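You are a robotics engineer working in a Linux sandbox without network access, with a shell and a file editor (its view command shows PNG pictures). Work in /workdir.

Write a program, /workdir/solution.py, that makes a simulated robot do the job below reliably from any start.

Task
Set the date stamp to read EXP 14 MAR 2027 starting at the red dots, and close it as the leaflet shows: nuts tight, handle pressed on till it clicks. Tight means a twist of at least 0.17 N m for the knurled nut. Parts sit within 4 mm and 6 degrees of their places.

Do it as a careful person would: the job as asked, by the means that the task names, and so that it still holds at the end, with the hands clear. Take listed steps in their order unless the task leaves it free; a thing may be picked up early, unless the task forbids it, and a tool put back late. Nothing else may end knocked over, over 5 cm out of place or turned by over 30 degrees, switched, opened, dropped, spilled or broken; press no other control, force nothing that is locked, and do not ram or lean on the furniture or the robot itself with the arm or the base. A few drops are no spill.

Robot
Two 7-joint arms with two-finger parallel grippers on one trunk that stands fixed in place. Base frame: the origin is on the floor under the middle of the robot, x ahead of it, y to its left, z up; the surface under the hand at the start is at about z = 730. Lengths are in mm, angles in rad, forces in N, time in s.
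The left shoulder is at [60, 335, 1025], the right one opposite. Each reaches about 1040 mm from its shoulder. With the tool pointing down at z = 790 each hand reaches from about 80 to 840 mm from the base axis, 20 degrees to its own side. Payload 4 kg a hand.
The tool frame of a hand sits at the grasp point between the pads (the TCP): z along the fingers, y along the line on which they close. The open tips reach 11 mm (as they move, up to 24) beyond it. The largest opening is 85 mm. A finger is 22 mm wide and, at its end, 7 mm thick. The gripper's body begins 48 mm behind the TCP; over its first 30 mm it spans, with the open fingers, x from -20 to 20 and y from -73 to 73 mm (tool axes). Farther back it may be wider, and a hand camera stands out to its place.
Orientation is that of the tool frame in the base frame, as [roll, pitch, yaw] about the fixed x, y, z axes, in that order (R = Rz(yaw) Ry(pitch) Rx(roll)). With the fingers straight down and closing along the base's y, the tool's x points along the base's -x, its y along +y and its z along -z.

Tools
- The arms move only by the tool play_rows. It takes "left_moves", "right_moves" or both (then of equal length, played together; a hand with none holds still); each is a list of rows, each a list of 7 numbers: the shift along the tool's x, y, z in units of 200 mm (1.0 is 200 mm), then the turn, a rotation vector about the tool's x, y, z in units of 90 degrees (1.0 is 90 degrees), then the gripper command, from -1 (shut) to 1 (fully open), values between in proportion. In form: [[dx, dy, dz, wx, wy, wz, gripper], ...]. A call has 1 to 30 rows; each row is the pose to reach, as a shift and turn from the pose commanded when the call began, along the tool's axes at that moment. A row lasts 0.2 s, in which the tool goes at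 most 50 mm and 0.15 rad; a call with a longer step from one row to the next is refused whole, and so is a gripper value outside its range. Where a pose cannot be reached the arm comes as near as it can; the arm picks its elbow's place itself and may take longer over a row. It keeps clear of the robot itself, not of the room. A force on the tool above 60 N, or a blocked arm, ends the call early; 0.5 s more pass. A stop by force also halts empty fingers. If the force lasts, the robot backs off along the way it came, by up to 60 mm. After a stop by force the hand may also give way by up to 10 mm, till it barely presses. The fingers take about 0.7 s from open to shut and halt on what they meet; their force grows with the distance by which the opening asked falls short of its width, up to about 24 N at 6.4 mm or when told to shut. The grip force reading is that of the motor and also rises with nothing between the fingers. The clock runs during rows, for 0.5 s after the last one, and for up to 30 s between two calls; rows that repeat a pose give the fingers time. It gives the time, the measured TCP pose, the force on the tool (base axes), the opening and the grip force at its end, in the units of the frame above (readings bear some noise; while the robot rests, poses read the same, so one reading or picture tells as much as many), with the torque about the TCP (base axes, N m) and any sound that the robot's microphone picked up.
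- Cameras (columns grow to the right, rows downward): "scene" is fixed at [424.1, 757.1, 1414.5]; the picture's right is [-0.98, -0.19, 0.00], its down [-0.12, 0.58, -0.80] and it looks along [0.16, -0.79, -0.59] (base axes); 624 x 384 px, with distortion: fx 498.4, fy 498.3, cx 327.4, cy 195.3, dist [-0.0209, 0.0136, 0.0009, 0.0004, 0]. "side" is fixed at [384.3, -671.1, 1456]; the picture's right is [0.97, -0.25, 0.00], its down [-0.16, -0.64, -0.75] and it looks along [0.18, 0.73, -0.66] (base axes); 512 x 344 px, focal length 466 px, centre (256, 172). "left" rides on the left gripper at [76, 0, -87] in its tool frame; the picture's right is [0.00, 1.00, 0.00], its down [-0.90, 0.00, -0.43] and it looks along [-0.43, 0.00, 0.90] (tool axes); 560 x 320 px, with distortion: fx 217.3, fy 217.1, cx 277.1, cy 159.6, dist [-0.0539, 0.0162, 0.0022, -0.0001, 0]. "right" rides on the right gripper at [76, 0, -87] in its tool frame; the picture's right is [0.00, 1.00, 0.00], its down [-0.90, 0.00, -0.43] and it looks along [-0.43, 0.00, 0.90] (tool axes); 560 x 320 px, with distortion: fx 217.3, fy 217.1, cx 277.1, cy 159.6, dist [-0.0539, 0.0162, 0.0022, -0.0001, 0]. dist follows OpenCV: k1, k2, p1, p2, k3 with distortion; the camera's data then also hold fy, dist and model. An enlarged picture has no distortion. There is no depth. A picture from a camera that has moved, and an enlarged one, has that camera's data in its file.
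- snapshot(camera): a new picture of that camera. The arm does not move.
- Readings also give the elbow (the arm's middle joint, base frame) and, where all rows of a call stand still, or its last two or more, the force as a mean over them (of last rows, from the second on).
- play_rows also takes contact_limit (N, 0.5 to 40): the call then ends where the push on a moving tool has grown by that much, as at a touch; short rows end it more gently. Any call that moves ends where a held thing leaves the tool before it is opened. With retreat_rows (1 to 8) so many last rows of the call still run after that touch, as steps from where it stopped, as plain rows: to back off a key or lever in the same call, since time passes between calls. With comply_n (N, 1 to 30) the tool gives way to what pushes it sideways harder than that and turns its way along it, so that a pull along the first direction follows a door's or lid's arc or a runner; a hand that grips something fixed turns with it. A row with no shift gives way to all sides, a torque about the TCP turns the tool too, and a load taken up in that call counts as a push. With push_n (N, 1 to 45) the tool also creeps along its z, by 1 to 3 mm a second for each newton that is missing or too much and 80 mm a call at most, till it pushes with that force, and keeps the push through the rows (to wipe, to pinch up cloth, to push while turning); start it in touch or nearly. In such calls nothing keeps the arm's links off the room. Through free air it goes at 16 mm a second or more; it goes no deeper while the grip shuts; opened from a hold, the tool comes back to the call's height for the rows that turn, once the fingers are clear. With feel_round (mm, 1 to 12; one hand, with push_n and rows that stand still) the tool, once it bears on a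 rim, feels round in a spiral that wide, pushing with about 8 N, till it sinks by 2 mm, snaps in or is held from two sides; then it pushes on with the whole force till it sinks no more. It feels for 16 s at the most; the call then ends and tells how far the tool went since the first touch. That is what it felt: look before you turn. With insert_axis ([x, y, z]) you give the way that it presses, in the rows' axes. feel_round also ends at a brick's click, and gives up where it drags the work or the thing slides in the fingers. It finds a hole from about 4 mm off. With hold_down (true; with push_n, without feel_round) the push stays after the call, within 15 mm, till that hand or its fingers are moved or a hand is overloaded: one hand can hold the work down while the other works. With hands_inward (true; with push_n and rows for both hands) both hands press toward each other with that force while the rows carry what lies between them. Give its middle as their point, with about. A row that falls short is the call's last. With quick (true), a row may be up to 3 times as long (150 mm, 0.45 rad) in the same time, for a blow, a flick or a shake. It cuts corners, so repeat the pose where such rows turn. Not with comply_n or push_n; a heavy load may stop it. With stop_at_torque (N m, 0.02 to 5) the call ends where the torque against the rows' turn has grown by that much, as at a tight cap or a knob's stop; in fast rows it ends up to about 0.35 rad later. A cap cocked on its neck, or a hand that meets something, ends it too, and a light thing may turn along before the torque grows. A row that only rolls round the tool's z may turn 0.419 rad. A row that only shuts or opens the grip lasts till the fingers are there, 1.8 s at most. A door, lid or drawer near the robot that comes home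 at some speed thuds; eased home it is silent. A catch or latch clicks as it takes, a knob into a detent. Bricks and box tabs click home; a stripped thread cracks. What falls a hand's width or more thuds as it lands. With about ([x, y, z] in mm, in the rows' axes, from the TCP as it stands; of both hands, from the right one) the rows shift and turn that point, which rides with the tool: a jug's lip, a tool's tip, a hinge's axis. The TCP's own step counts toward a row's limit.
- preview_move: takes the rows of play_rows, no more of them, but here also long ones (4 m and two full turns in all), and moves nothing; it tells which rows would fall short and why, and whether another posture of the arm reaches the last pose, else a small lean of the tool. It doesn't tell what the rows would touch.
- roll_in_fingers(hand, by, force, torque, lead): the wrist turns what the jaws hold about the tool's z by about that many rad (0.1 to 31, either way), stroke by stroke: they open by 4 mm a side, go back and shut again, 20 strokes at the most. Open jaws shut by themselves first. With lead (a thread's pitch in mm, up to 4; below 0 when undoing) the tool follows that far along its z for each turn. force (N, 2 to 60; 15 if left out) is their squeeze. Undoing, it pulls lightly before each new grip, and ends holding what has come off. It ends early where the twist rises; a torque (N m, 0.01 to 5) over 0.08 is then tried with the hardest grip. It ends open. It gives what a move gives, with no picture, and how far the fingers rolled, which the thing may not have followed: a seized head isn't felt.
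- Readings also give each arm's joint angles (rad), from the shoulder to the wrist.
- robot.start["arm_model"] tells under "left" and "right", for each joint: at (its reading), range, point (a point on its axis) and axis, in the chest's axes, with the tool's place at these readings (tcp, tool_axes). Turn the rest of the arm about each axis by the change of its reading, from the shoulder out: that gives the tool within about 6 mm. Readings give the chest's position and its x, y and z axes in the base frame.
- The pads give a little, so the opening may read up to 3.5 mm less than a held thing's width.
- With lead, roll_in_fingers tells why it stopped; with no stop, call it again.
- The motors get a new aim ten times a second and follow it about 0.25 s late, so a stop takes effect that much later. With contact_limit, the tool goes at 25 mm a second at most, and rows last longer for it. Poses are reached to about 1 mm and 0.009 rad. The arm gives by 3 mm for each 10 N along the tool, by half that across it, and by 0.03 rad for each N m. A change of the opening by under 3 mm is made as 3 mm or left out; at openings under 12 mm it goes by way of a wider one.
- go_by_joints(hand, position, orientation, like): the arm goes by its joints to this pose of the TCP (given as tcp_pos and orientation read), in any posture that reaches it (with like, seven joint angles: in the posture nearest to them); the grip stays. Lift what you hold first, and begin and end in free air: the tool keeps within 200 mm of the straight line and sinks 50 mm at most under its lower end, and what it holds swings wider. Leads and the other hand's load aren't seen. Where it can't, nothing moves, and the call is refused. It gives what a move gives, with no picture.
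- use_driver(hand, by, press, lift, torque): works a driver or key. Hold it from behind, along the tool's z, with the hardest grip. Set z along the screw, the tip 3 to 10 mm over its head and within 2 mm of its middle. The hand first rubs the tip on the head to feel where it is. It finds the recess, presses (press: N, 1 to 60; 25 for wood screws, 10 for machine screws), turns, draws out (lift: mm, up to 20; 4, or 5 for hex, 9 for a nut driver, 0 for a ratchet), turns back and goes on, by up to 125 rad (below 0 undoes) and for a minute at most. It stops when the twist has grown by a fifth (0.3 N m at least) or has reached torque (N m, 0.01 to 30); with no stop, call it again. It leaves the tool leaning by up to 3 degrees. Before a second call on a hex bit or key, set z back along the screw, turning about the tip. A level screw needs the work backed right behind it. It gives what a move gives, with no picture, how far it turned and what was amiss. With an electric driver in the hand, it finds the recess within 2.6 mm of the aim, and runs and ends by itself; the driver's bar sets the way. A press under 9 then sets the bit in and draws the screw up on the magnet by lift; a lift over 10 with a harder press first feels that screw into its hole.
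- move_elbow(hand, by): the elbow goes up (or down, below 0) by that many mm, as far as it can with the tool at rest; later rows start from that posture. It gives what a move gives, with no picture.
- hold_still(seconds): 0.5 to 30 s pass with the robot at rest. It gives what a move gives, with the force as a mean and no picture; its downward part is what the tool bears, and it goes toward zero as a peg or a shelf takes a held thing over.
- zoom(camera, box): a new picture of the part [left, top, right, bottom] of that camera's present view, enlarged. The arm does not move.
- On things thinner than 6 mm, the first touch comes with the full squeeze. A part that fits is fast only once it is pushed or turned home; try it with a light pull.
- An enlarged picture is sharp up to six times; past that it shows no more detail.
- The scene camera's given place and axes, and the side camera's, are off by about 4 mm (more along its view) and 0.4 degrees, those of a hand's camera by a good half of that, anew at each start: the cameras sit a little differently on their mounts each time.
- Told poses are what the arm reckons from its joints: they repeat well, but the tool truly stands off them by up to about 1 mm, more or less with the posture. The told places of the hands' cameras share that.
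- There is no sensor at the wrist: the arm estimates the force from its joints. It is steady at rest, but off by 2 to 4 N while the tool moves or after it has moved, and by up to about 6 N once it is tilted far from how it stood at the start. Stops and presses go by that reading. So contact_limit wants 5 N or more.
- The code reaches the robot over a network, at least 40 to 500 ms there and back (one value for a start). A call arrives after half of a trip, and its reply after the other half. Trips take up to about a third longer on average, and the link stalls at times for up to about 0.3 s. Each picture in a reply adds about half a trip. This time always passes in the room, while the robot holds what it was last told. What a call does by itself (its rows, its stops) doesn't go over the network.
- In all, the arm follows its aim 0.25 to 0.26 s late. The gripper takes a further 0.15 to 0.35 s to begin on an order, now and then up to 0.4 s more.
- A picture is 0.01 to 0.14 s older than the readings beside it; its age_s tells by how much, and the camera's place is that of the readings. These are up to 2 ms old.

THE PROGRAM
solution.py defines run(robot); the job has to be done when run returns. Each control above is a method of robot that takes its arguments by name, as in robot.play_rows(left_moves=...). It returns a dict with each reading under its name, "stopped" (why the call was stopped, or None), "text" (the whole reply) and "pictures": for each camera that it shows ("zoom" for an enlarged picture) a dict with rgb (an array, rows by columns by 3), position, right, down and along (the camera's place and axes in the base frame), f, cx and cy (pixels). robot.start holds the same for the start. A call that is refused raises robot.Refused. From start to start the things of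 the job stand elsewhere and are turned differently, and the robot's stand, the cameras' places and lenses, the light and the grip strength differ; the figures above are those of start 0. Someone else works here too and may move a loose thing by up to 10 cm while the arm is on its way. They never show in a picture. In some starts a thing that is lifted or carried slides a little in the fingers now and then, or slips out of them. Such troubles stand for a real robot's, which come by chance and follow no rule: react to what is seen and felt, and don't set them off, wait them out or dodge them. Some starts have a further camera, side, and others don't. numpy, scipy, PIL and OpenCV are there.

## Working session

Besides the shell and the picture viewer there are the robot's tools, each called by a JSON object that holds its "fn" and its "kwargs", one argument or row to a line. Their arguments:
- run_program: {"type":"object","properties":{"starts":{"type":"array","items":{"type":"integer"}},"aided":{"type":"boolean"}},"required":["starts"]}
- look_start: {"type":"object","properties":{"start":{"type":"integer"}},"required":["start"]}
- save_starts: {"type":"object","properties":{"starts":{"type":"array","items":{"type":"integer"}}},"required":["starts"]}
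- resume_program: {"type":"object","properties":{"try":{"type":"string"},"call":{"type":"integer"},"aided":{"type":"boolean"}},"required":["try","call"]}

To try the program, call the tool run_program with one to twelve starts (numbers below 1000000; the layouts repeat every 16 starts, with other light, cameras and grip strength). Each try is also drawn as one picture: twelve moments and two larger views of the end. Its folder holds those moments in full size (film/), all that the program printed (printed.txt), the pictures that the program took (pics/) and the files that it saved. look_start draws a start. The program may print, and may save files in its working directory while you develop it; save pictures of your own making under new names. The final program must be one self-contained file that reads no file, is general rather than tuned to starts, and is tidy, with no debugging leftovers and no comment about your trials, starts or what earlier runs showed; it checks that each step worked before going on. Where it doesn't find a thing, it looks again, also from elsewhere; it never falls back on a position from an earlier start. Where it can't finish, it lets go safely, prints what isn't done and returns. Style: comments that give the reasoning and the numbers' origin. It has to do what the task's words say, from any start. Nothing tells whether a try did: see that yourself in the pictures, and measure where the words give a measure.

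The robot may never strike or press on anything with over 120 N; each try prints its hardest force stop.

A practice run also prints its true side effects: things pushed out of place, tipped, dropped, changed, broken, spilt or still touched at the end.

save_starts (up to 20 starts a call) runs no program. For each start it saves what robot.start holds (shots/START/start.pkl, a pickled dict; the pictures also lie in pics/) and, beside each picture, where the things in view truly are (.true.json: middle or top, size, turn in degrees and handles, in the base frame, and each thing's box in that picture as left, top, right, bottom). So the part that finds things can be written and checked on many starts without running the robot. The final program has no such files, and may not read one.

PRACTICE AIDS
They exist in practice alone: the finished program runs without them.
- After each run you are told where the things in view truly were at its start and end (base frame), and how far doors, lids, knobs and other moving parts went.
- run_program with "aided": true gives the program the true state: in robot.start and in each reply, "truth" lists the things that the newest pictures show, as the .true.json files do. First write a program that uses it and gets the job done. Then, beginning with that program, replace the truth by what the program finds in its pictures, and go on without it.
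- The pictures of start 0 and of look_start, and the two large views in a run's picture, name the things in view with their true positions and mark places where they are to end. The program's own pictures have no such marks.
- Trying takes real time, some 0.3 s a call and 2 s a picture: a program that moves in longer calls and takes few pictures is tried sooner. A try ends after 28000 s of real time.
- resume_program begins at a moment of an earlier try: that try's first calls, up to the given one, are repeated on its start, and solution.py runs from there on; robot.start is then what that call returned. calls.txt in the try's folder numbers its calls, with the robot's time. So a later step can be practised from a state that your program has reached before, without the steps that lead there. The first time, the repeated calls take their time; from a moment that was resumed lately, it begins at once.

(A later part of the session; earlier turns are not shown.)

```bash
cd /workdir && cat src/45_fitting.py src/50_finding.py src/60_grasps.py
```

```text
# ---------------------------------------------------------------- fitting models to pictures
# Each fit starts from a guess and varies it by a shift and a rotation vector about the guess's origin.
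# spread gives the six likely sizes of that change (0 holds one fixed), along the given axes.

def varied(guess, axes, changes):
    """The guess under one change of six numbers, or under each of many."""
    changes = np.asarray(changes, float)
    result = np.broadcast_to(guess, changes.shape[:-1] + (4, 4)).copy()
    result[..., :3, :3] = Rotation.from_rotvec(changes[..., 3:] @ axes.T).as_matrix() @ guess[:3, :3]
    result[..., :3, 3] += changes[..., :3] @ axes.T
    return result


def fit_edges(pictures, edges, guess, spread, reaches, axes=np.eye(3), hiders=(), calibrate=None):
    """Lay a model's edges on the pictures' colour edges, looking ever less far (reaches, mm) for them.
    If calibrate is an arm, the mount of its camera is fitted too.
    Returns the pose and the share of the edges in view that fit; chance alone gives a quarter."""
    spread = np.r_[spread, MOUNT_ERROR if calibrate else []]
    mount = six(calibrate.mount) / MOUNT_ERROR if calibrate else []
    x = np.r_[np.zeros(6), mount]

    def misses(x):
        if calibrate:
            calibrate.mount = nudge((x * spread)[6:])
        t = varied(guess, axes, (x * spread)[:6])
        return np.concatenate([((picture.pixels(carry(t, points)) - found) * across).sum(1)
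                               for picture, points, found, across in matches])

    for reach in reaches:
        now = varied(guess, axes, (x * spread)[:6])
        matches = [(picture, *picture.match(edges, now, reach, hiders)) for picture in pictures]
        if sum(len(match[1]) for match in matches) < 12:
            return guess, 0.0
        # Stray matches are levelled off. Neighbouring points share their error, so each counts as
        # 0.6 mm off, and as 2 mm among the many of a calibration.
        soft, error = max(0.16, reach / 4), 2 if calibrate else 0.6
        x = least_squares(lambda x: np.r_[np.arctan(misses(x) / soft) * soft / error, x], x, max_nfev=15).x
    fitted = varied(guess, axes, (x * spread)[:6])
    matches = [(picture, *picture.match(edges, fitted, 1.5, hiders)) for picture in pictures]
    return fitted, np.mean(np.abs(misses(x)) < 0.45)


def standard(values):
    values = values - values.mean(-1, keepdims=True)
    return values / np.maximum(np.linalg.norm(values, axis=-1, keepdims=True), 1e-3)


def evened(sheet):
    """A label's cells against the paper round them, which takes out the fingers' shadows.
    The rim is left out, as it blends with whatever is next to the block."""
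    paper = cv2.morphologyEx(sheet, cv2.MORPH_CLOSE, np.ones((5, 5)))
    return standard((sheet / (paper + 1e-3))[2:-2, 1:-1].ravel())


def fit_label(pictures, kind, guess, spread, axes=np.eye(3)):
    """Lay a block's label on the pictures. Returns the block's pose and the mean correlation."""
    spread, label = np.array(spread, float), evened(kind.label)
    images = [picture.brightness(at(guess)) for picture in pictures]

    def misses(x):
        points = carry(varied(guess, axes, x * spread), kind.label_points).reshape(*kind.label.shape, 3)
        return np.concatenate([evened(picture.sample(image, picture.pixels(points))) - label
                               for picture, image in zip(pictures, images)])

    x = np.zeros(6)
    for step in (0.25, 0.15, 0.1, 0.05, 0.05, 0.03, 0.03, 0.02):     # Gauss-Newton with ever finer differences
        slope = np.array([misses(x + step * e) - misses(x - step * e) for e in np.eye(6)[spread > 0]]) / (2 * step)
        free = x[spread > 0]
        x[spread > 0] -= np.linalg.solve(slope @ slope.T + 1e-3 * np.eye(len(free)), slope @ misses(x) + 1e-3 * free)
    return varied(guess, axes, x * spread), 1 - (misses(x) ** 2).sum() / (2 * len(pictures))


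def climb(score, guess, spread, axes, rounds, count=96):
    """The pose that scores most. Each round tries many poses and narrows down on the best twelve."""
    random = np.random.default_rng(0)
    middle, scatter = np.zeros(6), np.diag(spread)
    for _ in range(rounds):
        tries = middle + random.standard_normal((count, len(scatter))) @ scatter
        best = tries[np.argsort(score(varied(guess, axes, tries)))[-12:]]
        middle, scatter = best.mean(0), np.vstack([(best - middle) / np.sqrt(12) * 0.85, 0.3 * scatter])
    return varied(guess, axes, middle)


def fit_skin(views, skin, guess, spread, axes=np.eye(3), rounds=10):
    """Move a skin to where it gathers the most votes; views are pairs of a picture and its votes.
    Returns the pose, its votes and their mean."""
    t = climb(lambda poses: sum(picture.overlap(skin, poses, votes)[0] for picture, votes in views),
              guess, spread, axes, rounds)
    total, area = sum(np.ravel(picture.overlap(skin, t[None], votes)) for picture, votes in views)
    return t, total, total / max(area, 1)


def likeness(picture, kind, poses):
    """For each pose of a block, the correlation of the picture with its whole label, rim and all."""
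    points = kind.label_points @ poses[:, :3, :3].transpose(0, 2, 1) + poses[:, None, :3, 3]
    return standard(picture.sample(picture.brightness(at(poses[0])), picture.pixels(points))) @ standard(kind.label.ravel())


def refit(pictures, kind, guess, spread, axes=np.eye(3)):
    """A part's exact pose near a guess, as a Thing, or None if the pictures do not show it there."""
    spread = np.array(spread, float)
    if kind.label is not None:
        t, match = fit_label(pictures, kind, guess, spread / 2, axes)
        if match < 0.9:       # too far off for that: search more widely first
            guess = climb(partial(likeness, pictures[0], kind), guess, 1.5 * spread, axes, 6, 800)
            t, match = max((t, match), fit_label(pictures, kind, guess, spread / 2, axes), key=lambda fit: fit[1])
        return Thing(kind, t, match) if match > 0.83 else None
    views = [(picture, picture.votes) for picture in pictures]
    t, _, match = fit_skin(views, kind.matt(guess), guess, spread, axes, 14)
    edges = kind.edges(guess, [at(picture.camera) for picture in pictures])
    if edges is None:
        return Thing(kind, t, match) if match > 0.25 else None
    # edges are more exact than colours, which suffer from shade and mirroring
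    t, share = max((fit_edges(pictures, edges, start, spread, reaches, axes)
                    for start, reaches in product((guess, t), ((3.5, 2, 1, 0.7), (1.5, 1, 0.7)))), key=lambda fit: fit[1])
    # the handle's knob is round from every side, so that alone fits half of its edges
    return Thing(kind, t, share) if share > (0.6 if kind is HANDLE else 0.42) else None


# ---------------------------------------------------------------- finding things

FLAT = (1, 1, 0, 0, 0, 1)             # a standing thing shifts sideways and turns about the vertical


def patches(picture, mask, z, least, most):
    """The middles at height z of the connected patches of a mask that are least to most mm^2 large."""
    count, _, stats, middles = cv2.connectedComponentsWithStats(mask.astype(np.uint8))
    points = picture.point(middles[1:count], z)
    areas = stats[1:count, cv2.CC_STAT_AREA] / picture.scale(points) ** 2
    order = np.argsort(-areas)
    return points[order][(least < areas[order]) & (areas[order] < most)]


def find_frame(picture, z):
    """The frame's pose, tried in every direction from each red spot, or None."""
    poses = np.array([shift(*spot) @ turn(Z, rad(angle)) @ shift(94, side)
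                      for spot in patches(picture, picture.votes[RED] > 0, z, 20, 260)
                      for angle in range(0, 360, 4) for side in (-12, 12)])
    if len(poses):
        votes, _ = picture.overlap(FRAME_SKIN, poses, picture.votes)
        t, _, match = fit_skin([(picture, picture.votes)], FRAME_SKIN, poses[votes.argmax()], (4, 4, 0, 0, 0, 0.04))
        if match > 0.45:
            return t
    return None


@lru_cache(maxsize=None)
def label_bank():
    """Every label at every turn of 5 degrees on 37 x 37 mm: (name, turn), pattern and the cells it covers."""
    keys, patterns, masks = [], [], []
    for name, label in LABELS.items():
        for angle in range(0, 360, 5):
            middle = (np.array(label.shape[::-1]) - 1) / 2
            warp = cv2.getRotationMatrix2D(tuple(middle), angle, 1)
            warp[:, 2] += 18 - middle
            mask = cv2.warpAffine(np.ones_like(label), warp, (37, 37)).ravel() > 0.7
            pattern = cv2.warpAffine(label, warp, (37, 37), borderMode=cv2.BORDER_REPLICATE).ravel()
            pattern = (pattern - pattern[mask].mean()) * mask
            keys.append((name, rad(angle)))
            patterns.append(unit(pattern))
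            masks.append(mask)
    return keys, np.array(patterns, np.float32), np.array(masks, np.float32)


def label_guesses(picture, frame):
    """Where labels may face up: for each place, the three best guesses of kind and pose."""
    top = frame @ shift(z=BOARD + 33)
    corners = carry(inv(top), picture.point(picture.size * np.array([(0, 0), (0, 1), (1, 0), (1, 1)]), top[2, 3]))
    low, high = np.maximum(corners.min(0)[:2], SEARCHED[0]), np.minimum(corners.max(0)[:2], SEARCHED[1])
    if (high - low).min() < 30:
        return
    # the picture as from straight above, 1 mm to a cell
    x, y = np.meshgrid(np.arange(low[0] - 18, high[0] + 18), np.arange(high[1] + 18, low[1] - 18, -1))
    points = carry(top, np.dstack([x, y, 0 * x]))
    image = picture.sample(picture.brightness(points[len(x) // 2, x.shape[1] // 2]), picture.pixels(points))
    # only where thin dark strokes lie on something bright is it worth comparing
    paper = cv2.morphologyEx(image, cv2.MORPH_CLOSE, np.ones((6, 6)))
    ink = cv2.blur(paper - image, (11, 11)) / (cv2.blur(paper, (11, 11)) + 10)
    grey = cv2.blur(picture.sample(picture.votes[GREY], picture.pixels(points)), (9, 9))
    printed = picture.sample(picture.outline([leaflet(frame)]).astype(np.float32), picture.pixels(points)) > 0
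    rows, columns = np.nonzero(((ink > 0.07) & (grey > 0.5) & picture.shows(points) & ~printed)[18:-18, 18:-18])
    if not len(rows):
        return
    keys, patterns, masks = label_bank()
    windows = np.lib.stride_tricks.sliding_window_view(image, (37, 37))[rows, columns].reshape(len(rows), -1)
    strength = np.sqrt(np.maximum(windows ** 2 @ masks.T - (windows @ masks.T) ** 2 / masks.sum(1), 1e3))
    scores, places = windows @ patterns.T / strength, points[rows + 18, columns + 18]
    while scores.max() > 0.55:
        near = np.linalg.norm(places - places[scores.max(1).argmax()], axis=1)
        guesses = []
        for _ in range(3):
            row, k = np.unravel_index(np.where(near[:, None] < 9, scores, 0).argmax(), scores.shape)
            name, angle = keys[k]
            guesses.append((BLOCKS[name], shift(*places[row] - 16.5 * Z) @ turn(Z, heading(frame) + angle)))
            scores[np.ix_(near < 9, [key[0] == name and np.cos(key[1] - angle) > 0.8 for key in keys])] = 0
        scores[near < 11] = 0
        yield guesses


def showing(pictures, kind, t):
    """Whether the pictures together show all of a part; of the long plate, nearly all."""
    seen = np.any([picture.shows(carry(t, kind.balls[:, :3])) for picture in pictures], 0)
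    return seen.mean() >= (0.85 if kind is PLATE else 1)


def find_blocks(pictures, frame):
    """The blocks whose labels face up."""
    found = []
    for picture in pictures:
        for guesses in label_guesses(picture, frame):
            t = guesses[0][1]
            if any(gap(t, thing.pose) < 11 for thing in found) or not showing([picture], *guesses[0]):
                continue
            # a block beside the board stands lower, so farther along the line of sight
            lower = picture.point(picture.pixels(at(t) + 16.5 * Z), frame[2, 3] + TABLE + 33) - 16.5 * Z
            drop = shift(*lower - at(t)) if floor(frame, lower) < frame[2, 3] + BOARD else np.eye(4)
            fits = [(kind, *fit_label([picture], kind, drop @ guess, (1, 1, 0, 0, 0, 0.07))) for kind, guess in guesses]
            # the 0 has no underline: only its place within the rim tells which way up it is
            kind, t, match = max(fits, key=lambda fit: fit[2] + 0.3 * likeness(picture, fit[0], fit[1][None])[0])
            if match > 0.86 and not any(gap(t, thing.pose) < 11 for thing in found):
                found.append(Thing(kind, t, match))
    return found


# the colour by which each kind is spotted and the least and most mm^2 of it that it can show
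SIGNS = ((RED, [HANDLE], 500, 3000), (BRASS, [WEDGE], 100, 1200), (DARK, [NUT], 170, 1100),
         (WOOD, TIPPED, 130, 1800), (GLASS, [PLATE], 1500, 9000))


def opened(votes, least=0.0):
    """Where the votes are for a colour, without specks and thin lines."""
    return cv2.morphologyEx((votes > least).astype(np.uint8), cv2.MORPH_OPEN, np.ones((3, 3)))


def find_things(pictures, frame, known):
    """All loose things that these pictures show, but for those known to be there."""
    found = [thing for thing in find_blocks(pictures, frame) if all(gap(thing.pose, old.pose) > 8 for old in known)]
    views = [(picture, picture.votes * ~picture.outline(stamp_frame(frame) + [leaflet(frame)], 1.5)) for picture in pictures]
    for picture, votes in views:       # the grey table is bluer than the mat, too
        votes[GLASS] *= on_board(frame, picture.point(np.indices(picture.size).T, frame[2, 3] + BOARD))

    def explain(thing):
        """A thing's pixels have no say about any other."""
        for picture, votes in views:
            votes[:, picture.outline(thing.boxes(), 1.5)] = 0

    for thing in found + known:
        explain(thing)
    for (colour, kinds, least, most), (picture, votes) in product(SIGNS, views):
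        # a bluish sheen on the mat can join up with the plate, so that is also spotted by its surest votes alone
        masks = [opened(votes[colour], sure) for sure in ((0.95, 0) if colour == GLASS else (0,))]
        z = frame[2, 3] + BOARD + kinds[0].half.min()
        for point in np.vstack([patches(picture, mask, z, least, most) for mask in masks]):
            place = carry(inv(frame), point)[:2]
            searched = (SEARCHED[0] < place).all() and (place < SEARCHED[1]).all()
            if searched and all(gap(shift(*point), thing.pose) > 12 for thing in found):
                thing = fit_part(views, kinds, [np.r_[point[:2], floor(frame, point)]])
                # the robot's dark foot shows beyond the table's edge, but a nut has something lighter all round it
                if thing and (colour != DARK or on_board(frame, point) or picture.sample(
                        picture.votes[BLACK], picture.pixels(circle(at(thing.pose), 19, 24)[:, :3])).mean() < -0.7):
                    found.append(thing)
                    explain(thing)
    return found


def find_on_stamp(pictures, frame, fitted, kind):
    """A part of this kind that has dropped onto the stamp, or None. It may lie at any height there,
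    which takes pictures from several sides."""
    colour, kinds, least, most = next(sign for sign in SIGNS if kind in sign[1] or kind.label is not None and sign[1] is TIPPED)
    alike = [box for thing in fitted if thing.kind is kind or colour in thing.kind.skin[:, 6] for box in thing.boxes()]
    alike += stamp_frame(frame)[3:] if colour == WOOD else []       # the cradle
    views = [(picture, picture.votes * ~picture.outline(alike + [leaflet(frame)], 1)) for picture in pictures]
    picture, votes = views[0]
    found = []
    for point in patches(picture, opened(votes[colour]), frame[2, 3] + TYPE_TOP, least, 1.3 * most):
        if on_frame(frame, point, 30):
            spots = [picture.point(picture.pixels(point), frame[2, 3] + z + 12) - 12 * Z for z in range(-18, 36, 5)]
            found.append(fit_part(views, [other for other in kinds if other.half[0] == kind.half[0]], spots))
    return max((thing for thing in found if thing and thing.match > 0.4), key=lambda thing: thing.match, default=None)


def nut_pose(picture, t, before):
    """A nut's pose t, turned over if need be, as its outline is much the same either way round.
    The collar of a nut on its head shows from above as a ring some 15 % darker than the faces beside it.
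    A nut on its side is taken to point as it did before."""
    over = t @ turn(X, np.pi)
    if not on_end(t):
        return t if t[:3, 2] @ before[:3, 2] > 0 else over
    middles = at(t) + cells((-2.5, -2.5, 6.5), (2.5, 2.5, 6.5), 0.4)[:, None]
    inner, ring, outer = (picture.sample(picture.rgb.mean(2), picture.pixels(middles + circle(0, radius, 24)[:, :3]))
                          for radius in COLLAR + np.array([-1.5, -0.1, 1.5]))
    darker = np.median(1 - ring / np.maximum(1, np.minimum(inner, outer)), axis=1).max()
    picture.arm.link.log("collar", round(float(darker), 3))  #DBG
    return t if (darker > 0.04) == (t[2, 2] < 0) else over


def wedge_pose(pictures, t):
    """How a wedge at about the pose t lies, and the share of its edges that fit. Its four faces are too alike
    in size for the colours' votes, so their outlines are tried."""
    bottom = t[2, 3] - WEDGE.settled(t)[2, 3]
    pixel, yaw = pictures[0].pixels(at(t) + (t[2, 3] - bottom) * Z), heading(t @ inv(WEDGE.settled(t)))
    fits = []
    for (rest, edges), quarters in product(zip(WEDGE.rests, WEDGE.tops), range(4)):
        x, y, _ = pictures[0].point(pixel, bottom + 2 * rest[2, 3])
        guess = shift(x, y, bottom) @ turn(Z, yaw + quarters * np.pi / 2) @ rest
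        fits.append(fit_edges(pictures, edges, guess, (2, 2, 2 * (len(pictures) > 1), 0, 0, 0.1), (3.5, 2, 1, 0.7)))
    pictures[0].arm.link.log("faces", np.array([fit[1] for fit in fits]).round(2).tolist())  #DBG
    return max(fits, key=lambda fit: fit[1])


def fit_part(views, kinds, spots):
    """The part of one of these kinds, lying in whichever way on one of the spots, that fits the votes best."""
    views = [view for view in views if view[0].shows(spots[0] + kinds[0].half[0] * np.array([X, -X, Y, -Y])).any()]
    if not views:
        return None
    fits = []
    for kind in kinds:
        size = kind.half.max()
        for rest in kind.rests:
            poses = np.array([shift(*spot) @ turn(Z, rad(angle)) @ rest for spot in spots for angle in range(0, 360, 10)])
            votes = sum(picture.overlap(kind.matt(rest), poses, votes)[0] for picture, votes in views)
            guess, spread = poses[votes.argmax()], (size / 3, min(size / 3, 8), 0, 0, 0, min(0.15, 8 / size))
            fits.append((kind, *fit_skin(views, kind.matt(rest), guess, spread, level(guess @ inv(rest))[:3, :3], 7)))
    # shadows and reflections blur the outline, so a nut or wedge counts as tipped only if that fits clearly better
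    kind, t, _, _ = max(fits, key=lambda fit: fit[2] * (1.2 if fit[0].tops and lean(fit[1]) < 0.1 else 1))
    if not showing([picture for picture, _ in views], kind, t):
        return None
    t, _, match = fit_skin(views, kind.matt(t), t, (1.5, 1.5, 0, 0, 0, 1.5 / kind.half.max()))
    return Thing(kind, t, match) if match > (0.4 if kind is PLATE else 0.2) else None


# ---------------------------------------------------------------- grasps

class Grasp:
    """The tool's pose in a part's axes, the width between the pads and how safe the hold is (about 0 to 1).
    fits: whether the part can go into the stamp in this grasp."""

    def __init__(self, t, width, merit, fits):
        self.pose, self.width, self.merit, self.fits = t, width, merit, fits


def cover(points, is_line, tip, spare):
    """How well a pad covers these points of a part (tool frame, 1 mm apart): 10 mm of a line or 200 mm^2 of a face
    hold it fully. The pad has to reach spare mm beyond a line on both sides, or it squeezes the round part out."""
    x, _, z = (points[:, None] + np.outer((-1, 1), spare)).T
    return min(1, ((np.abs(x) < 11) & (z < tip - 0.5)).all(0).sum() / (10 if is_line else 200))


@lru_cache(maxsize=None)
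def grasps(kind):
    """The grasps of a kind: from all round each closing line, more or less deep and off the middle."""
    result = []
    angles = [0, 180, *np.outer((4, 10, 20, 30, 45, 55, 65, 78, 90, 102, 115, 125, 135, 150), (1, -1)).ravel()]
    offsets = list(product((0, -5.5, 5.5), (-5, -2, 1, 3.5, 7, 12)))
    # a leaning hand gets at the low nut and at the handle's foot with a corner of the pads only
    offsets += {NUT: [(-8, 2.5), (8, 2.5)], HANDLE: [(-7, 5), (7, 5)]}.get(kind, [])
    for side, (closing, width, low, high) in enumerate(kind.sides):
        touch, is_line, tip = cells(low, high, 1), low[0] == high[0], fingertip(width)
        hand = [(Box(np.eye(4), low, high), margin) for low, high, margin in hand_boxes(width + 4)]
        lever = np.linalg.norm(carry(closing, touch.mean(0)) - kind.skin[:, :3].mean(0))
        for flip, angle, (aside, deep) in product((0,) if len(kind.spins) > 1 else (0, 180), angles, offsets):
            t = shift(*touch.mean(0)) @ aimed(flip, angle) @ shift(aside, 0, deep - tip)
            held, amply = (cover(carry(inv(t), touch), is_line, tip, is_line * spare * t[0, :3]) for spare in (2.5, 5))
            # a line should cross the pad's middle, and the camera has to look down on the stamp
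            fits = (side == 0 and abs(angle) <= kind.slant and angle >= -30 and held > 0.55
                    and not (is_line and aside and angle < 45))
            t = closing @ t
            itself = carry(inv(t), kind.skin[:, :3])
            if held > 0.4 and all(box.distance(itself).min() > margin + 0.5 for box, margin in hand):
                result.append(Grasp(t, width, held + 0.3 * amply * is_line - abs(aside) / 50 - lever / 100, fits))
    return result


def tool_lean(t):
    """Angle between the fingers and straight down."""
    return np.pi - lean(t)


def usable(kind, t):
    """The grasps of a part at this pose that close level and come from above, the best first."""
    return usable_with(kind, tuple(t[2, :3].round(3)))


@lru_cache(maxsize=256)
def usable_with(kind, up):
    ups = np.array([up, np.multiply(up, (-1, -1, 1)) if kind is NUT else up])      # a nut may as well lie rolled over
    leans = {grasp: np.arccos(np.clip(-ups @ grasp.pose[:3, 2], -1, 1).max()) for grasp in grasps(kind)
             if abs(grasp.pose[:3, 1] @ up) < 0.2}
    return sorted((grasp for grasp in leans if leans[grasp] < rad(57)), key=lambda grasp: 2 * leans[grasp] - grasp.merit)


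def backed(t, by):
    return t @ shift(z=-by)


def hover(tool):
    """Where the hand waits before it takes a part and after it has left one."""
    return raised(backed(tool, 20), LIFT - 20)


def reach_for(arm, kind, grasp, t, boxes, gaps, lift=LIFT):
    """A tool pose from which this arm takes or leaves a part at pose t in this grasp without touching
    any of the boxes, and the opening to come or go with (gaps: the room beside the pads to try); or None."""
    spins = kind.spins if on_end(t) else kind.spins[::max(1, len(kind.spins) // 2)]
    tools = [tool for tool in t @ spins @ grasp.pose if tool[2, 2] < 0 and arm.stretch(raised(tool, lift)) < REACH]
    # the last joint has most room when the camera is on the side away from the shoulder
    tools.sort(key=lambda tool: -tool[:2, 0] @ (at(tool) - arm.shoulder)[:2])
    near = [box for box in boxes if box.distance(at(t)) < 160]
    for tool in tools:
        if clearance(moved(tool, hand_balls(grasp.width)), near) < 0:
            if tool_lean(tool) > 0.1 and clearance(moved(tool, hand_balls(grasp.width)), near[:1]) < 0:
                return None           # it is the table that is in the way, and no other turn helps
            continue
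        # open fingers have to pass a round part at its widest
        for opening in max(grasp.width, kind.round * round(2 * kind.half[0])) + 2 * np.array(gaps):
            swept = np.vstack([moved(place, hand_balls(opening)) for place in
                               (tool, backed(tool, 10), backed(tool, 20), raised(tool, 15))])
            if clearance(swept, near) >= 0:
                postures = [arm.posture(place) for place in (tool, raised(tool, lift), raised(hover(tool), lift - LIFT))]
                if all(joints is not None for joints in postures) and clearance(arm.outline(postures[0], opening, False), boxes) >= 0:
                    return tool, opening
                break
    return None
```

```bash
cd /workdir && cat src/70_bench.py
```

```text
# ---------------------------------------------------------------- moving about and looking

MARGIN = 2.5                     # kept from loose things, whose places are known to about 2 mm


class Bench:
    """The two arms and what is known of the work: the frame, the loose things and those fitted."""

    def __init__(self, robot):
        self.link = Link(robot)
        self.arms = [Arm(self.link, "left"), Arm(self.link, "right")]
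        self.active = None            # one arm works at a time while the other waits in its parking place
        self.frame = None
        self.things, self.fitted = [], []
        self.margin = MARGIN

    def by_turn(self):
        """The arms, the one that is at work first."""
        return sorted(self.arms, key=lambda arm: arm is not self.active)

    def unbar(self):
        for arm in self.arms:
            arm.barred = []

    def room(self):
        """What the whole arm has to keep clear of."""
        if self.frame is not None:
            return [Box(self.frame, (-1500, WALL, -800), (1500, WALL + 200, 1200)), leaflet(self.frame, 6),
                    Box(np.eye(4), (-200, -450, 0), (140, 450, 1080))]                 # the robot's own trunk
        # nothing is seen yet: stay above the leaflet's height, and go out no farther than to park or turn round
        left, right = (max(540, abs(arm.start[1, 3]) + 170) for arm in self.arms)
        return [Box(np.eye(4), *corners) for corners in (((150, -900, 0), (1500, 900, START_HEIGHT + 280)),
                                                         ((-500, left, 0), (1500, 1500, 2000)),
                                                         ((-500, -1500, 0), (1500, -right, 2000)))]

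    def obstacles(self, but=()):
        """What the fingers have to keep clear of, the table first."""
        return [Box(self.frame, (-700, -500, -200), (700, 600, TABLE + 1.5)),
                Box(self.frame, (*BOARD_SIZE[0], TABLE), (*BOARD_SIZE[1], BOARD + 1.5)),
                *stamp_frame(self.frame, 1.5), *self.room(),
                *(box for thing in self.fitted for box in thing.boxes()),
                *(box for thing in self.things if thing not in but for box in thing.boxes(self.margin))]

    def skyline(self):
        """What to stay above on the way: the height of a standing block anywhere, and all that is taller."""
        if self.frame is None:
            return self.room()
        top = self.frame[2, 3] + BOARD + 38
        return [Box(np.eye(4), (100, -900, 0), (1500, 900, top)), *self.room(),
                *(box for box in stamp_frame(self.frame, 5)[1:3]),
                *(box for thing in self.things + self.fitted for box in thing.boxes(4)
                  if carry(box.pose, shell(-box.half, box.half, 1e3))[:, 2].max() > top)]

    def parking(self, arm):
        return shift(370, arm.side * 400, START_HEIGHT + 440) @ aimed(180 + arm.side * 10, 0)

    def park(self, arm):
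        if not self.go(arm, self.parking(arm)):
            raise Blocked(f"the {arm.name} arm found no clear way to its parking place")
        self.active = None

    def travel(self, arm, goal):
        """Set this arm to work and bring it to a pose in free air."""
        if self.active not in (None, arm):
            self.park(self.active)
        self.active = arm
        if not self.go(arm, goal):
            arm.barred.append(goal)
            raise Blocked(f"the {arm.name} arm found no clear way")

    def go(self, arm, goal):
        """Go to a pose by the joints; returns whether there was a way. A swing dips as the wrist turns,
        so a low hand that finds none first rises in a straight line."""
        for rise in (False, True):
            if rise and arm.now[2, 3] < START_HEIGHT + 200:
                arm.line(arm.above(arm.now, 50))
            for route in self.routes(arm, goal):
                try:
                    for t, joints in route:
                        arm.swing(t, joints)
                    return True
                except self.link.robot.Refused as refusal:  #DBG
                    self.link.log("refused", refusal)  #DBG
                    continue  #DBG
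                except self.link.robot.Refused:
                    continue
        return False

    def routes(self, arm, goal):
        """The clear ways from where the arm is to a pose, as poses with their joint angles. First comes the direct one,
        then those over ever more and higher poses. A load stays over the table, so away from the parking place."""
        boxes = self.skyline()
        poses = [arm.above(arm.now, 50), arm.above(arm.now, 150), self.parking(arm),
                 arm.above(goal, 150), arm.above(goal, 50), goal]
        costs = (1, 2.2, 6, 2.2, 1)
        postures = [arm.posture(t) for t in poses]

        @lru_cache(maxsize=None)
        def room(joints):
            return clearance(arm.outline(np.array(joints), arm.width), boxes)

        def clear(a, b):
            # the ends have been checked against the things themselves, and may lie lower
            least = min(0, room(tuple(a)) - 1, room(tuple(b)) - 1)
            return all(room(tuple(joints)) >= least for joints in np.linspace(a, b, int(np.abs(b - a).max() / 0.06) + 2))

        stops = [k for k in range(5) if postures[k] is not None and room(tuple(postures[k])) >= 0 and not (k == 2 and arm.held)]
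        choices = [choice for count in range(6) for choice in combinations(stops, count) if postures[5] is not None]
        for choice in sorted(choices, key=lambda choice: sum(costs[k] for k in choice)):
            way = [arm.read("joint angles")] + [postures[k] for k in (*choice, 5)]
            if all(map(clear, way, way[1:])):
                yield [(poses[k], postures[k]) for k in (*choice, 5)]

    def go_look(self, point, distance, arm=None, yaw=0, tilt=15):
        """Bring a camera to this distance from a point, as nearly as can be with the given tilt and yaw
        (from facing away from the shoulder); at tilt 15 it looks straight down. Returns the arm."""
        views = []
        for other, turned, tilted, farther in product([arm] if arm else self.arms, range(-150, 180, 30),
                                                      range(-5, 60, 10), (0, 60)):
            away = np.degrees(np.arctan2(*(point - other.shoulder)[1::-1]))
            axes = aimed(30 * round(away / 30) + 180 + turned, tilted)
            sight = carry(axes, (-np.sin(rad(15)), 0, np.cos(rad(15))))      # the middle of the view above the fingers
            t = shift(*point - (distance + farther) * sight - carry(axes, CAMERA)) @ axes
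            cost = abs(tilted - tilt) + abs(turned - yaw) / 6 + farther / 4 + 14 * (self.active not in (None, other))
            views.append((cost + other.stretch(t) / 1000, other, t))
        for _, other, t in sorted(views, key=lambda view: view[0]):
            joints = other.posture(t, REACH - 10)
            if joints is not None and clearance(other.outline(joints, other.width), self.skyline()) > 5:
                try:
                    self.travel(other, t)
                    return other
                except Blocked:
                    continue
        raise Missed("a place on the board cannot be looked at")

    def find_frame(self):
        """Find the frame, then learn from several views of it how each hand's camera really sits."""
        for arm in self.arms:
            arm.slide((0, 0, START_HEIGHT + 420 - arm.now[2, 3]), 40)
        for arm in self.arms:
            self.park(arm)
        for x, y in ((640, 0), (640, 220), (640, -220), (450, 0)):
            point = np.array([x, y, START_HEIGHT + 30])
            picture = self.go_look(point, 460, tilt=25).picture(point, 430)
            self.frame = find_frame(picture, point[2])
            if self.frame is not None:
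                break
        else:
            raise Trouble("the stamp's frame was not found")
        views, heights = {arm: [] for arm in self.by_turn()}, []
        for arm, pictures in views.items():
            # opposite turns tell the camera's offset from the frame's place, opposite tilts tell the heights
            for distance, yaw, tilt in ((200, -90, 45), (290, -30, 15), (170, 30, 15), (200, 90, 45)):
                self.go_look(at(self.frame), distance, arm, yaw, tilt)
                pictures += [arm.picture(carry(self.frame, (x, 0, 10)), span) for x, span in ((0, 170), (-85, 85), (85, 85))]
            self.frame, share = fit_edges(pictures, FRAME_EDGES, self.frame, (5, 5, 8, 0, 0, 0.05),
                                          (6, 5, 3, 2, 1, 1, 0.7), calibrate=arm)
            self.link.log("frame", arm.name, at(self.frame).round(2), np.degrees(heading(self.frame)).round(2), share, (six(arm.mount) * (1, 1, 1, 1e3, 1e3, 1e3)).round(2))  #DBG
            if share < 0.5:
                raise Trouble(f"the frame does not look as it should to the {arm.name} camera")
            heights.append(self.frame[2, 3])
        # the height is the least certain figure, so both cameras are made to agree on the mean
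        self.frame = level(self.frame, np.mean(heights))
        for arm, pictures in views.items():
            fit_edges(pictures, FRAME_EDGES, self.frame, (2, 2, 0, 0, 0, 0.01), (2.5, 1.5, 1, 0.7), calibrate=arm)

    def take_stock(self, pictures):
        """Bring the list of loose things up to date with these pictures."""
        found = find_things(pictures, self.frame, self.fitted)

        def gone(old):
            votes, area = sum(np.ravel(picture.overlap(old.kind.matt(old.pose), old.pose[None], picture.votes)) for picture in pictures)
            # near the board's edge the height may have been mistaken, so only the place on the table counts
            return (any(gap(level(old.pose, 0), level(new.pose, 0)) < 13 for new in found)
                    or showing(pictures, old.kind, old.pose) and votes < -0.3 * area)

        self.things = [old for old in self.things if not gone(old)] + found
        self.link.log("stock", *[f"{t.kind.name}{at(t.pose).round().astype(int).tolist()}/{np.degrees(lean(t.pose)):.0f}:{t.match:.2f}" for t in found])  #DBG
        return found

    def survey(self, places):
        """Look down on each of these places (x, y in the frame's axes) that is not yet well seen."""
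        pictures = []
        for place in places:
            point = carry(self.frame, (*place, 0))
            patch = point + shell((-75, -75, 0), (75, 75, 0), 75)
            if not pictures or not np.any([picture.shows(patch) for picture in pictures], 0).all():
                pictures.append(self.go_look(point, 340).picture(point, 230))
        self.take_stock(pictures)

    def survey_board(self, offset=0):
        rows = [[(x + offset, y + offset / 2) for y in (-150, -25, 100)] for x in (-270, -135, 0, 135, 270)]
        places = [place for k, row in enumerate(rows) for place in row[::(-1) ** k]]
        self.survey(places if gap(self.frame @ shift(-100), self.arms[self.active is self.arms[1]].now)
                    < gap(self.frame @ shift(100), self.arms[self.active is self.arms[1]].now) else places[::-1])
```

```bash
cd /workdir && cat src/80_handling.py
```

```text
# ---------------------------------------------------------------- taking parts and putting them down

PICK_GAPS = (8, 5.5, 3.5)        # room beside each pad on the way to a part, the most that neighbours allow
LEAVE_GAPS = (4,)
TOUCH = 8.0                      # N; the force reading is off by up to 6 N
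NUT_DROP = 7.5                   # in turning a nut over, the pads may meet the board up to this much before it does
SPARES = [BLOCKS[name] for name in ("3", "5", "MAY")]       # not needed, so left where they are


class Handler(Bench):
    """Gets a loose part into the fingers, in a grasp in which it can be fitted."""

    def __init__(self, robot):
        super().__init__(robot)
        self.lost_at = None           # where a part was last seen before it went missing
        self.misses = []              # the poses at which parts turned out not to be
        self.lay = None               # the way the part in the fingers lay before it was taken

    def doubt(self, thing):
        return sum(gap(thing.pose, t) < 15 for t in self.misses)

    def choose(self, kind):
        """The handiest loose part of a kind, searched for ever more widely if none is known.
        Each miss at a place costs one more search before that place is believed again."""
        first = 0 if self.lost_at is None else 1
        if first:
            self.look_again(kind)
        for search in range(first, 6):
            trusted = [thing for thing in self.things if self.doubt(thing) <= search]
            # a label that is nowhere to be seen must be on a block that has tipped over
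            tipped = [thing for thing in trusted if kind.label is not None and thing.kind in TIPPED
                      and thing.kind.half[0] == kind.half[0]]
            known = [thing for thing in trusted if thing.kind is kind
                     or thing in tipped and on_frame(self.frame, at(thing.pose))] or tipped
            if known:
                return min(known, key=lambda thing: (self.doubt(thing), not on_board(self.frame, at(thing.pose), -5),
                                                     thing.match < 0.4, gap(thing.pose, self.frame)))
            self.survey_board(15 * search - 35)
        raise Trouble(f"no {kind.name} was found")

    def look_again(self, kind):
        """Search round the place where a part went missing and, if it is not on the board there, on the stamp."""
        point, self.lost_at, before = self.lost_at, None, self.things
        place = carry(inv(self.frame), point)[:2]
        self.survey(np.clip(place + [(0, 0), (-70, 60), (-70, -60), (70, -60), (70, 60)], (-330, -200), (330, 110)))
        turned_up = [thing for thing in self.things if (thing.kind is kind or thing.kind in TIPPED) and thing.match > 0.4
                     and all(gap(thing.pose, old.pose) > 8 for old in before)]
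        if not turned_up and kind is not PLATE and on_frame(self.frame, point, 40):
            point = carry(self.frame, (np.clip(place[0], -70, 70), 0, 10))
            pictures = [self.go_look(point, 260, yaw=yaw, tilt=tilt).picture(point, 200)
                        for yaw, tilt in ((0, 15), (-60, 40), (60, 40))]
            stray = find_on_stamp(pictures, self.frame, self.fitted, kind)
            self.link.log("stray", stray and (stray.kind.name, carry(inv(self.frame), at(stray.pose)).round(1), round(np.degrees(lean(stray.pose))), round(stray.match, 2)))  #DBG
            if stray:
                self.things = [thing for thing in self.things if gap(thing.pose, stray.pose) > 20] + [stray]

    def miss(self, thing, why):
        """Strike a part off the list, to be looked for again."""
        self.things = [other for other in self.things if other is not thing]
        self.lost_at = at(thing.pose)
        self.misses.append(thing.pose)
        return Missed(f"the {thing.kind.name} {why}")

    def inspect(self, thing):
        """Look at a part and its neighbours from close by. Returns the part as it is now. After each miss the view
        is from another side and slant: a lamp's glint can burn out the wedge's top over some 20 degrees."""
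        before, size, doubt = thing.pose, thing.kind.half.max(), self.doubt(thing)
        yaw, tilt = ((0, 15), (60, 35), (-60, 45))[doubt % 3]
        arm = self.go_look(at(before), 180 + 2.5 * size, yaw=yaw, tilt=tilt)
        picture, on_stamp = arm.picture(at(before), 120 + 1.5 * size), on_frame(self.frame, at(before), 10)
        if not on_stamp:
            near = [new for new in self.take_stock([picture]) if gap(new.pose, before) < 20]
            if not near:
                raise self.miss(thing, "is not where it was")
            thing = min(near, key=lambda new: gap(new.pose, before))
        if thing.kind is NUT:
            thing.pose = nut_pose(picture, thing.pose, before)
        if thing.kind is WEDGE:
            thing.pose, share = wedge_pose([picture], thing.pose)
            doubt += share < 0.85
        tipped = lean(thing.pose) > 0.2 and thing.kind is not HANDLE
        if on_stamp or doubt or tipped or not on_board(self.frame, at(thing.pose), 20):
            self.look_all_round(thing, picture)
        return thing

    def look_all_round(self, thing, picture):
        """One picture does not tell what a part stands on or how it leans, so take two more from the sides."""
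        point, size = at(thing.pose), thing.kind.half.max()
        pictures = [picture] + [self.go_look(point, 140 + 2.5 * size, yaw=yaw, tilt=45).picture(point, 80 + 1.5 * size)
                                for yaw in (-60, 60)]
        if thing.kind is WEDGE:
            thing.pose, _ = wedge_pose(pictures, thing.pose)
        if thing.kind in TIPPED and not on_frame(self.frame, point, 10):
            # from above, a narrow block on its side looks the same as a wide one on its end
            spot = np.r_[point[:2], floor(self.frame, point)]
            seen = fit_part([(view, view.votes) for view in pictures], TIPPED, [spot]) or thing
            thing.kind, thing.pose = seen.kind, seen.pose
        tips = 0.3 * (lean(thing.pose) > 0.2 and not thing.kind.round)
        sight = unit(at(thing.pose) - at(picture.camera))
        fits = [refit(pictures, thing.kind, shift(*rise * sight / sight[2]) @ thing.pose, (2, 2, 3, tips, tips, 1.5 / size))
                for rise in (0, BOARD - TABLE, TABLE - BOARD)]
        self.link.log("views", *[fit and (at(fit.pose).round(1), round(np.degrees(lean(fit.pose))), round(fit.match, 2)) for fit in fits])  #DBG
        if not any(fits):
            raise self.miss(thing, "does not look the same from other sides")
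        thing.pose = max(filter(None, fits), key=lambda fit: fit.match).pose
        # That is good to 4 mm and 12 degrees, so a part that is as near as this to lying flat does lie flat.
        rest = thing.kind.settled(thing.pose)
        flat = level(thing.pose @ inv(rest), floor(self.frame, at(thing.pose))) @ rest
        if abs(flat[2, 3] - thing.pose[2, 3]) < 5 and lean(thing.pose @ inv(rest)) < 0.25:
            seen = refit(pictures, thing.kind, flat, np.multiply(FLAT, (2, 2, 0, 0, 0, 1.5 / size)))
            thing.pose = seen.pose if seen else flat
            self.link.log("flat", at(thing.pose).round(1))  #DBG

    def fit_for(self, arm, kind, grasp, goal):
        """The tool's pose and opening with which this arm can fit a part in this grasp, or None."""
        return reach_for(arm, kind, grasp, goal, self.obstacles(), LEAVE_GAPS)

    def holds(self, kind, t, *others):
        """The pairs of arm and grasp that suit a part at pose t and, if any are given, at one of the other poses."""
        also = {grasp for other in others for grasp in usable(kind, other)}
        return [(arm, grasp) for grasp in usable(kind, t) if grasp in also or not others for arm in self.by_turn()]

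    def ways_to_take(self, thing, holds, t=None):
        """Those of the holds (arm, grasp) in which a part can be taken, where it is or at the pose t,
        each with the tool's pose and the opening."""
        boxes = self.obstacles([thing])
        for arm, grasp in holds:
            reach = reach_for(arm, thing.kind, grasp, thing.pose if t is None else t, boxes, PICK_GAPS)
            if reach:
                yield arm, grasp, *reach

    def spots(self, thing):
        """Free places on the board in front of the frame or beside it. First come those with room all round,
        within easy reach of both arms and away from the edge, over which a part that slips could roll."""
        places = carry(self.frame, cells((-250, -170, BOARD), (250, 110, BOARD), 20))
        boxes = self.obstacles([thing] if thing.kind is PLATE else [])[2:]
        room = np.min([box.distance(places + 10 * Z) for box in boxes], 0)
        stretch = np.max([np.linalg.norm((places - arm.shoulder)[:, :2], axis=1) for arm in self.arms], 0)
        cost = (6 * np.maximum(0, 65 - room) + np.abs(stretch - 600) + 0.3 * np.linalg.norm(places - at(self.frame), axis=1)
                + sum(35 * ~on_board(self.frame, places, margin) for margin in (50, 70, 90)))
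        chosen = []
        for k in np.argsort(cost):
            if room[k] > 38 and all(np.linalg.norm(places[k] - other) > 55 for other in chosen):
                chosen.append(places[k])
        return chosen[:12]

    def places(self, thing, rests, wanted):
        """Poses on free spots of the board, lying in one of the ways rests, from which a part could be taken
        in one of the holds wanted (None: in any)."""
        kind, boxes = thing.kind, self.obstacles([thing])[2:]
        for spot, angle, rest in product(self.spots(thing), range(0, 360, 45), rests):
            t = shift(*spot) @ turn(Z, heading(self.frame) + rad(angle)) @ rest
            fits = clearance(moved(t, kind.balls), boxes) > 5 and on_board(self.frame, carry(t, kind.balls[:, :3])).all()
            if fits and (wanted is None or any(self.ways_to_take(thing, wanted, t))):
                yield t

    def restage(self, thing, rests, wanted):
        """A way to take a part so that it can be put down at one of those places, and the places; or None."""
        ways = list(islice(self.ways_to_take(thing, self.holds(thing.kind, thing.pose, *rests)), 12))
        places = self.places(thing, rests, wanted) if ways else []
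        for t in places:
            for way in ways:
                if way[1] in usable(thing.kind, t) and any(self.ways_to_take(thing, [way[:2]], t)):
                    return way, chain([t], places)
        return None

    def plan(self, thing, fitting):
        """The next move with a part, or None: the way to take it and, unless it can go straight into the stamp,
        places to leave it. fitting: the holds in which it could be fitted; None if its label is not yet known."""
        kind = thing.kind
        if lean(thing.pose) < 0.2:
            way = next(self.ways_to_take(thing, fitting or []), None)
            return (way, None) if way else self.restage(thing, [kind.upright], fitting)
        # A quarter turn takes a grasp that leans by 45 degrees, so a part on its head goes on its side first.
        turns = [turn(axis, rad(angle)) for axis in (X, Y) for angle in (90, -90)] if lean(thing.pose) > 2.4 else [np.eye(4)]
        rests, lying = [raised(kind.resting(t), NUT_DROP * (kind is NUT)) for t in turns], kind.settled(thing.pose)
        # if the hand cannot lean that way here, the part is first moved as it lies
        return (self.restage(thing, rests, fitting if len(rests) == 1 else None)
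                or self.restage(thing, [lying], self.holds(kind, lying, *rests)))

    def make_room(self, thing, fitting):
        """For a part that the fingers cannot get at: a neighbour and the move that takes it out of the way,
        or else the part itself and a move that passes closer to the neighbours."""
        others = [other for other in self.things
                  if other is not thing and other.kind not in SPARES and gap(other.pose, thing.pose) < 130]
        for other in sorted(others, key=lambda other: gap(other.pose, thing.pose)):
            self.things.remove(other)
            in_the_way = self.plan(thing, fitting)
            self.things.append(other)
            if in_the_way and self.restage(other, [other.kind.settled(other.pose)], None):
                other = self.inspect(other)
                return other, self.restage(other, [other.kind.settled(other.pose)], None)
        self.margin = 0
        move = self.plan(thing, fitting)
        self.margin = MARGIN
        return thing, move

    def clear_place(self, goal):
        """Move the loose part that lies nearest to a place in the stamp; a spare one only if there is no other."""
        near = [thing for thing in self.things if clearance(balls([at(goal)], 70), thing.boxes()) < 0]
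        if not near:
            raise Trouble("a place in the stamp is out of reach")
        thing = self.inspect(min(near, key=lambda thing: (thing.kind in SPARES, gap(thing.pose, goal))))
        move = self.restage(thing, [thing.kind.settled(thing.pose)], None)
        if move is None:
            raise self.miss(thing, "is in the way and cannot be moved")
        way, places = move
        self.pick(thing, *way)
        self.put_down(way[0], places)

    def fetch(self, kind, goal):
        """Take a part of this kind so that it can be fitted at the pose goal. Returns the arm."""
        fitting = [(arm, grasp) for arm, grasp in self.holds(kind, goal) if grasp.fits and self.fit_for(arm, kind, grasp, goal)]
        if not fitting:
            self.clear_place(goal)
            raise Missed(f"something lay in the way of fitting the {kind.name}")
        for _ in range(6):
            thing = self.inspect(self.choose(kind))
            if thing.kind is kind or thing.kind in TIPPED:
                wanted = fitting if thing.kind is kind else None
                move = self.plan(thing, wanted)
                if move is None:
                    thing, move = self.make_room(thing, wanted)
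                if move is None:
                    self.unbar()
                    raise self.miss(thing, "cannot be taken where it is")
                way, places = move
                self.pick(thing, *way)
                if places is None:
                    return way[0]
                self.put_down(way[0], places)
        raise Missed(f"the {kind.name} could not be got into the right grasp")

    def close_up(self, arm, kind, t):
        picture = arm.picture(at(t), max(70, 1.4 * kind.half[0]))
        if kind is PLATE:         # its faint edges cannot be made out against the stamp
            picture.free &= ~picture.outline(stamp_frame(self.frame) + [box for thing in self.fitted for box in thing.boxes()], 3)
        return picture

    def see_standing(self, arm, thing):
        """A loose part as this hand's camera sees it, or None. Under 30 degrees above the board,
        a view tells the part's height but hardly its distance."""
        sight, spin = unit(at(thing.pose) - at(arm.camera())), 1 / thing.kind.half.max()
        across = unit(np.cross(sight, Z))
        spread = (2, 2, 0, 0, 0, spin) if sight[2] < -0.5 else (2, 0, 1.5, 0, 0, spin)
        return refit([self.close_up(arm, thing.kind, thing.pose)], thing.kind, thing.pose, spread,
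                     np.c_[across, np.cross(Z, across), Z])

    def pick(self, thing, arm, grasp, tool, opening):
        """Take a part. It is looked at before each move towards it, since someone may shift it."""
        kind = thing.kind
        self.link.log("pick", kind.name, arm.name, at(thing.pose).round(1), at(tool).round(1), np.degrees([heading(tool), tool_lean(tool)]).round(), opening, (six(grasp.pose)[:3]).round(1), round(grasp.merit, 2))  #DBG
        arm.set_fingers(opening)
        self.travel(arm, hover(tool))
        for down in (False, True):
            seen = self.see_standing(arm, thing)
            self.link.log("seen", seen and ((at(seen.pose) - at(thing.pose)).round(2), round(np.degrees(six(seen.pose @ inv(thing.pose))[5]), 2), round(seen.match, 2)))  #DBG
            if seen is None or gap(seen.pose, thing.pose) > (3.5 if down else 7):
                arm.barred.append(tool)       # should it only be hard to see from here, come another way next time
                raise self.miss(thing, "has moved")
            # a round part's turn does not matter
            spin = inv(seen.pose) @ pose(thing.pose[:3, :3], at(seen.pose)) if kind.round and on_end(thing.pose) else np.eye(4)
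            tool, thing.pose = seen.pose @ spin @ inv(thing.pose) @ tool, seen.pose @ spin
            if not down:
                arm.steer(backed(tool, 20), 15)
                if arm.steer(tool, 5, contact_limit=TOUCH)["stopped"]:
                    if gap(tool, arm.now) > 3.5:
                        raise self.miss(thing, "cannot be reached: the fingers touch something")
                    # the table is a little higher than reckoned, and the part with it
                    rise = arm.now[2, 3] + 1 - tool[2, 3]
                    tool, thing.pose = raised(tool, rise), raised(thing.pose, rise)
                    arm.slide(Z)
        if gap(tool, arm.now) > 1:
            arm.steer(tool)
        if abs(arm.set_fingers(0) - grasp.width) > 4:
            arm.set_fingers(opening)
            raise self.miss(thing, "is not between the pads as it should be")
        self.things.remove(thing)
        # the pads centre the part between them and square it up
        off = carry(inv(arm.now), at(tool)) * (1, 0, 1)
        arm.held, arm.grasp = Thing(kind, shift(*off) @ inv(grasp.pose)), grasp
        self.lay = kind.settled(thing.pose)
        self.close_up(arm, kind, thing.pose)  #DBG
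        self.lift(arm)

    def lift(self, arm):
        """Lift the part just taken. The table may end 15 mm beyond the board, so a part from near the board's edge
        is lifted slantwise, in over the board, as far as its neighbours leave room."""
        place = carry(inv(self.frame), at(arm.now @ arm.held.pose))[:2]
        inward = self.frame[:3, :2] @ (np.clip(place, *np.add(BOARD_SIZE, [[55], [-55]])) - place)
        body, boxes = moved(arm.now, arm.body(arm.width)), self.obstacles()
        ways = [LIFT * Z + share * inward for share in (1, 0.5) if inward.any()]
        way = next((way for way in ways if arm.posture(shift(*way) @ arm.now) is not None
                    and all(clearance(moved(shift(*way * k / 8), body), boxes) > 0 for k in range(1, 9))), LIFT * Z)
        self.link.log("lift", way.round(), inward.round())  #DBG
        arm.slide(way, 12)

    def see_held(self, arm):
        """Measure where the part is between the pads. Returns whether it still sits about as it was taken."""
        kind, tool = arm.held.kind, arm.now
        taken, axes = tool @ arm.held.pose, np.c_[unit(np.cross(tool[:3, 1], Z)), tool[:3, 1], Z]
        # the plate can swivel about its pin, and the top-heavy handle can keel over about the closing line
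        spread = {PLATE: (2, 0.5, 0, 0, 0, 0.03), HANDLE: (2, 0.5, 1.5, 0, 0.06, 0)}.get(kind, (2, 0.5, 0, 0, 0, 0))
        seen = refit([self.close_up(arm, kind, taken)], kind, taken, spread, axes)
        self.link.log("held", seen and (((at(seen.pose) - at(taken)) @ axes).round(2), np.degrees(six(seen.pose @ inv(taken))[3:] @ axes).round(2), round(seen.match, 2)))  #DBG
        if seen is None or lean(seen.pose @ inv(taken)) > 0.12:      # the hand has no room to make up for more
            return False
        arm.held.pose = inv(tool) @ seen.pose
        return gap(seen.pose, taken) < 4

    def put_down(self, arm, places):
        """Put the held part down at the first of these poses that the arm can get to and that is free."""
        kind, occupied = arm.held.kind, []
        for place in places:
            suits = arm.grasp in usable(kind, place) and all(gap(place, other) > 30 for other in occupied)
            reach = suits and reach_for(arm, kind, arm.grasp, place, self.obstacles(), PICK_GAPS)
            if not reach:
                continue
            tool, opening = reach
            self.link.log("put", at(place).round(1), np.degrees([heading(tool), tool_lean(tool)]).round())  #DBG
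            try:
                self.travel(arm, raised(tool, LIFT))
            except Blocked:
                continue
            place = tool @ inv(arm.grasp.pose)
            # only a view down on an upright part tells how it has slid
            if lean(place) < 0.2 and unit(at(arm.camera()) - at(raised(place, LIFT)))[2] > 0.6:
                self.see_held(arm)
                tool = place @ inv(arm.held.pose)
            if arm.steer(raised(tool, -4 - NUT_DROP * (kind is NUT)), 4, contact_limit=TOUCH)["stopped"]:
                if arm.now[2, 3] > tool[2, 3] + 12:      # more than it can have slid: something lies there
                    occupied.append(place)
                    arm.slide((arm.aloft - arm.now[2, 3]) * Z)
                    continue
                arm.slide(0.5 * Z)
            self.things.append(Thing(kind, place))
            return self.let_go(arm, opening)
        raise Trouble(f"there is no place to put the {kind.name} down")

    def let_go(self, arm, opening):
        arm.held = None
        arm.set_fingers(opening)
        arm.play([backed(arm.order, 8), backed(arm.order, 20), hover(arm.order)])

    def back_off(self):
        """After a miss: get the hand up, and empty. A part that it still holds is put down, to be taken anew."""
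        arm = self.active
        if arm is None:
            return
        if arm.held and not arm.holding:
            self.lost_at, arm.held = carry(arm.now, at(arm.held.pose)), None
        if arm.aloft > arm.now[2, 3] + 2:
            arm.slide((arm.aloft - arm.now[2, 3]) * Z, 10)
        if arm.held:
            kind = arm.held.kind
            self.put_down(arm, self.places(arm.held, [kind.upright, self.lay], None))
```

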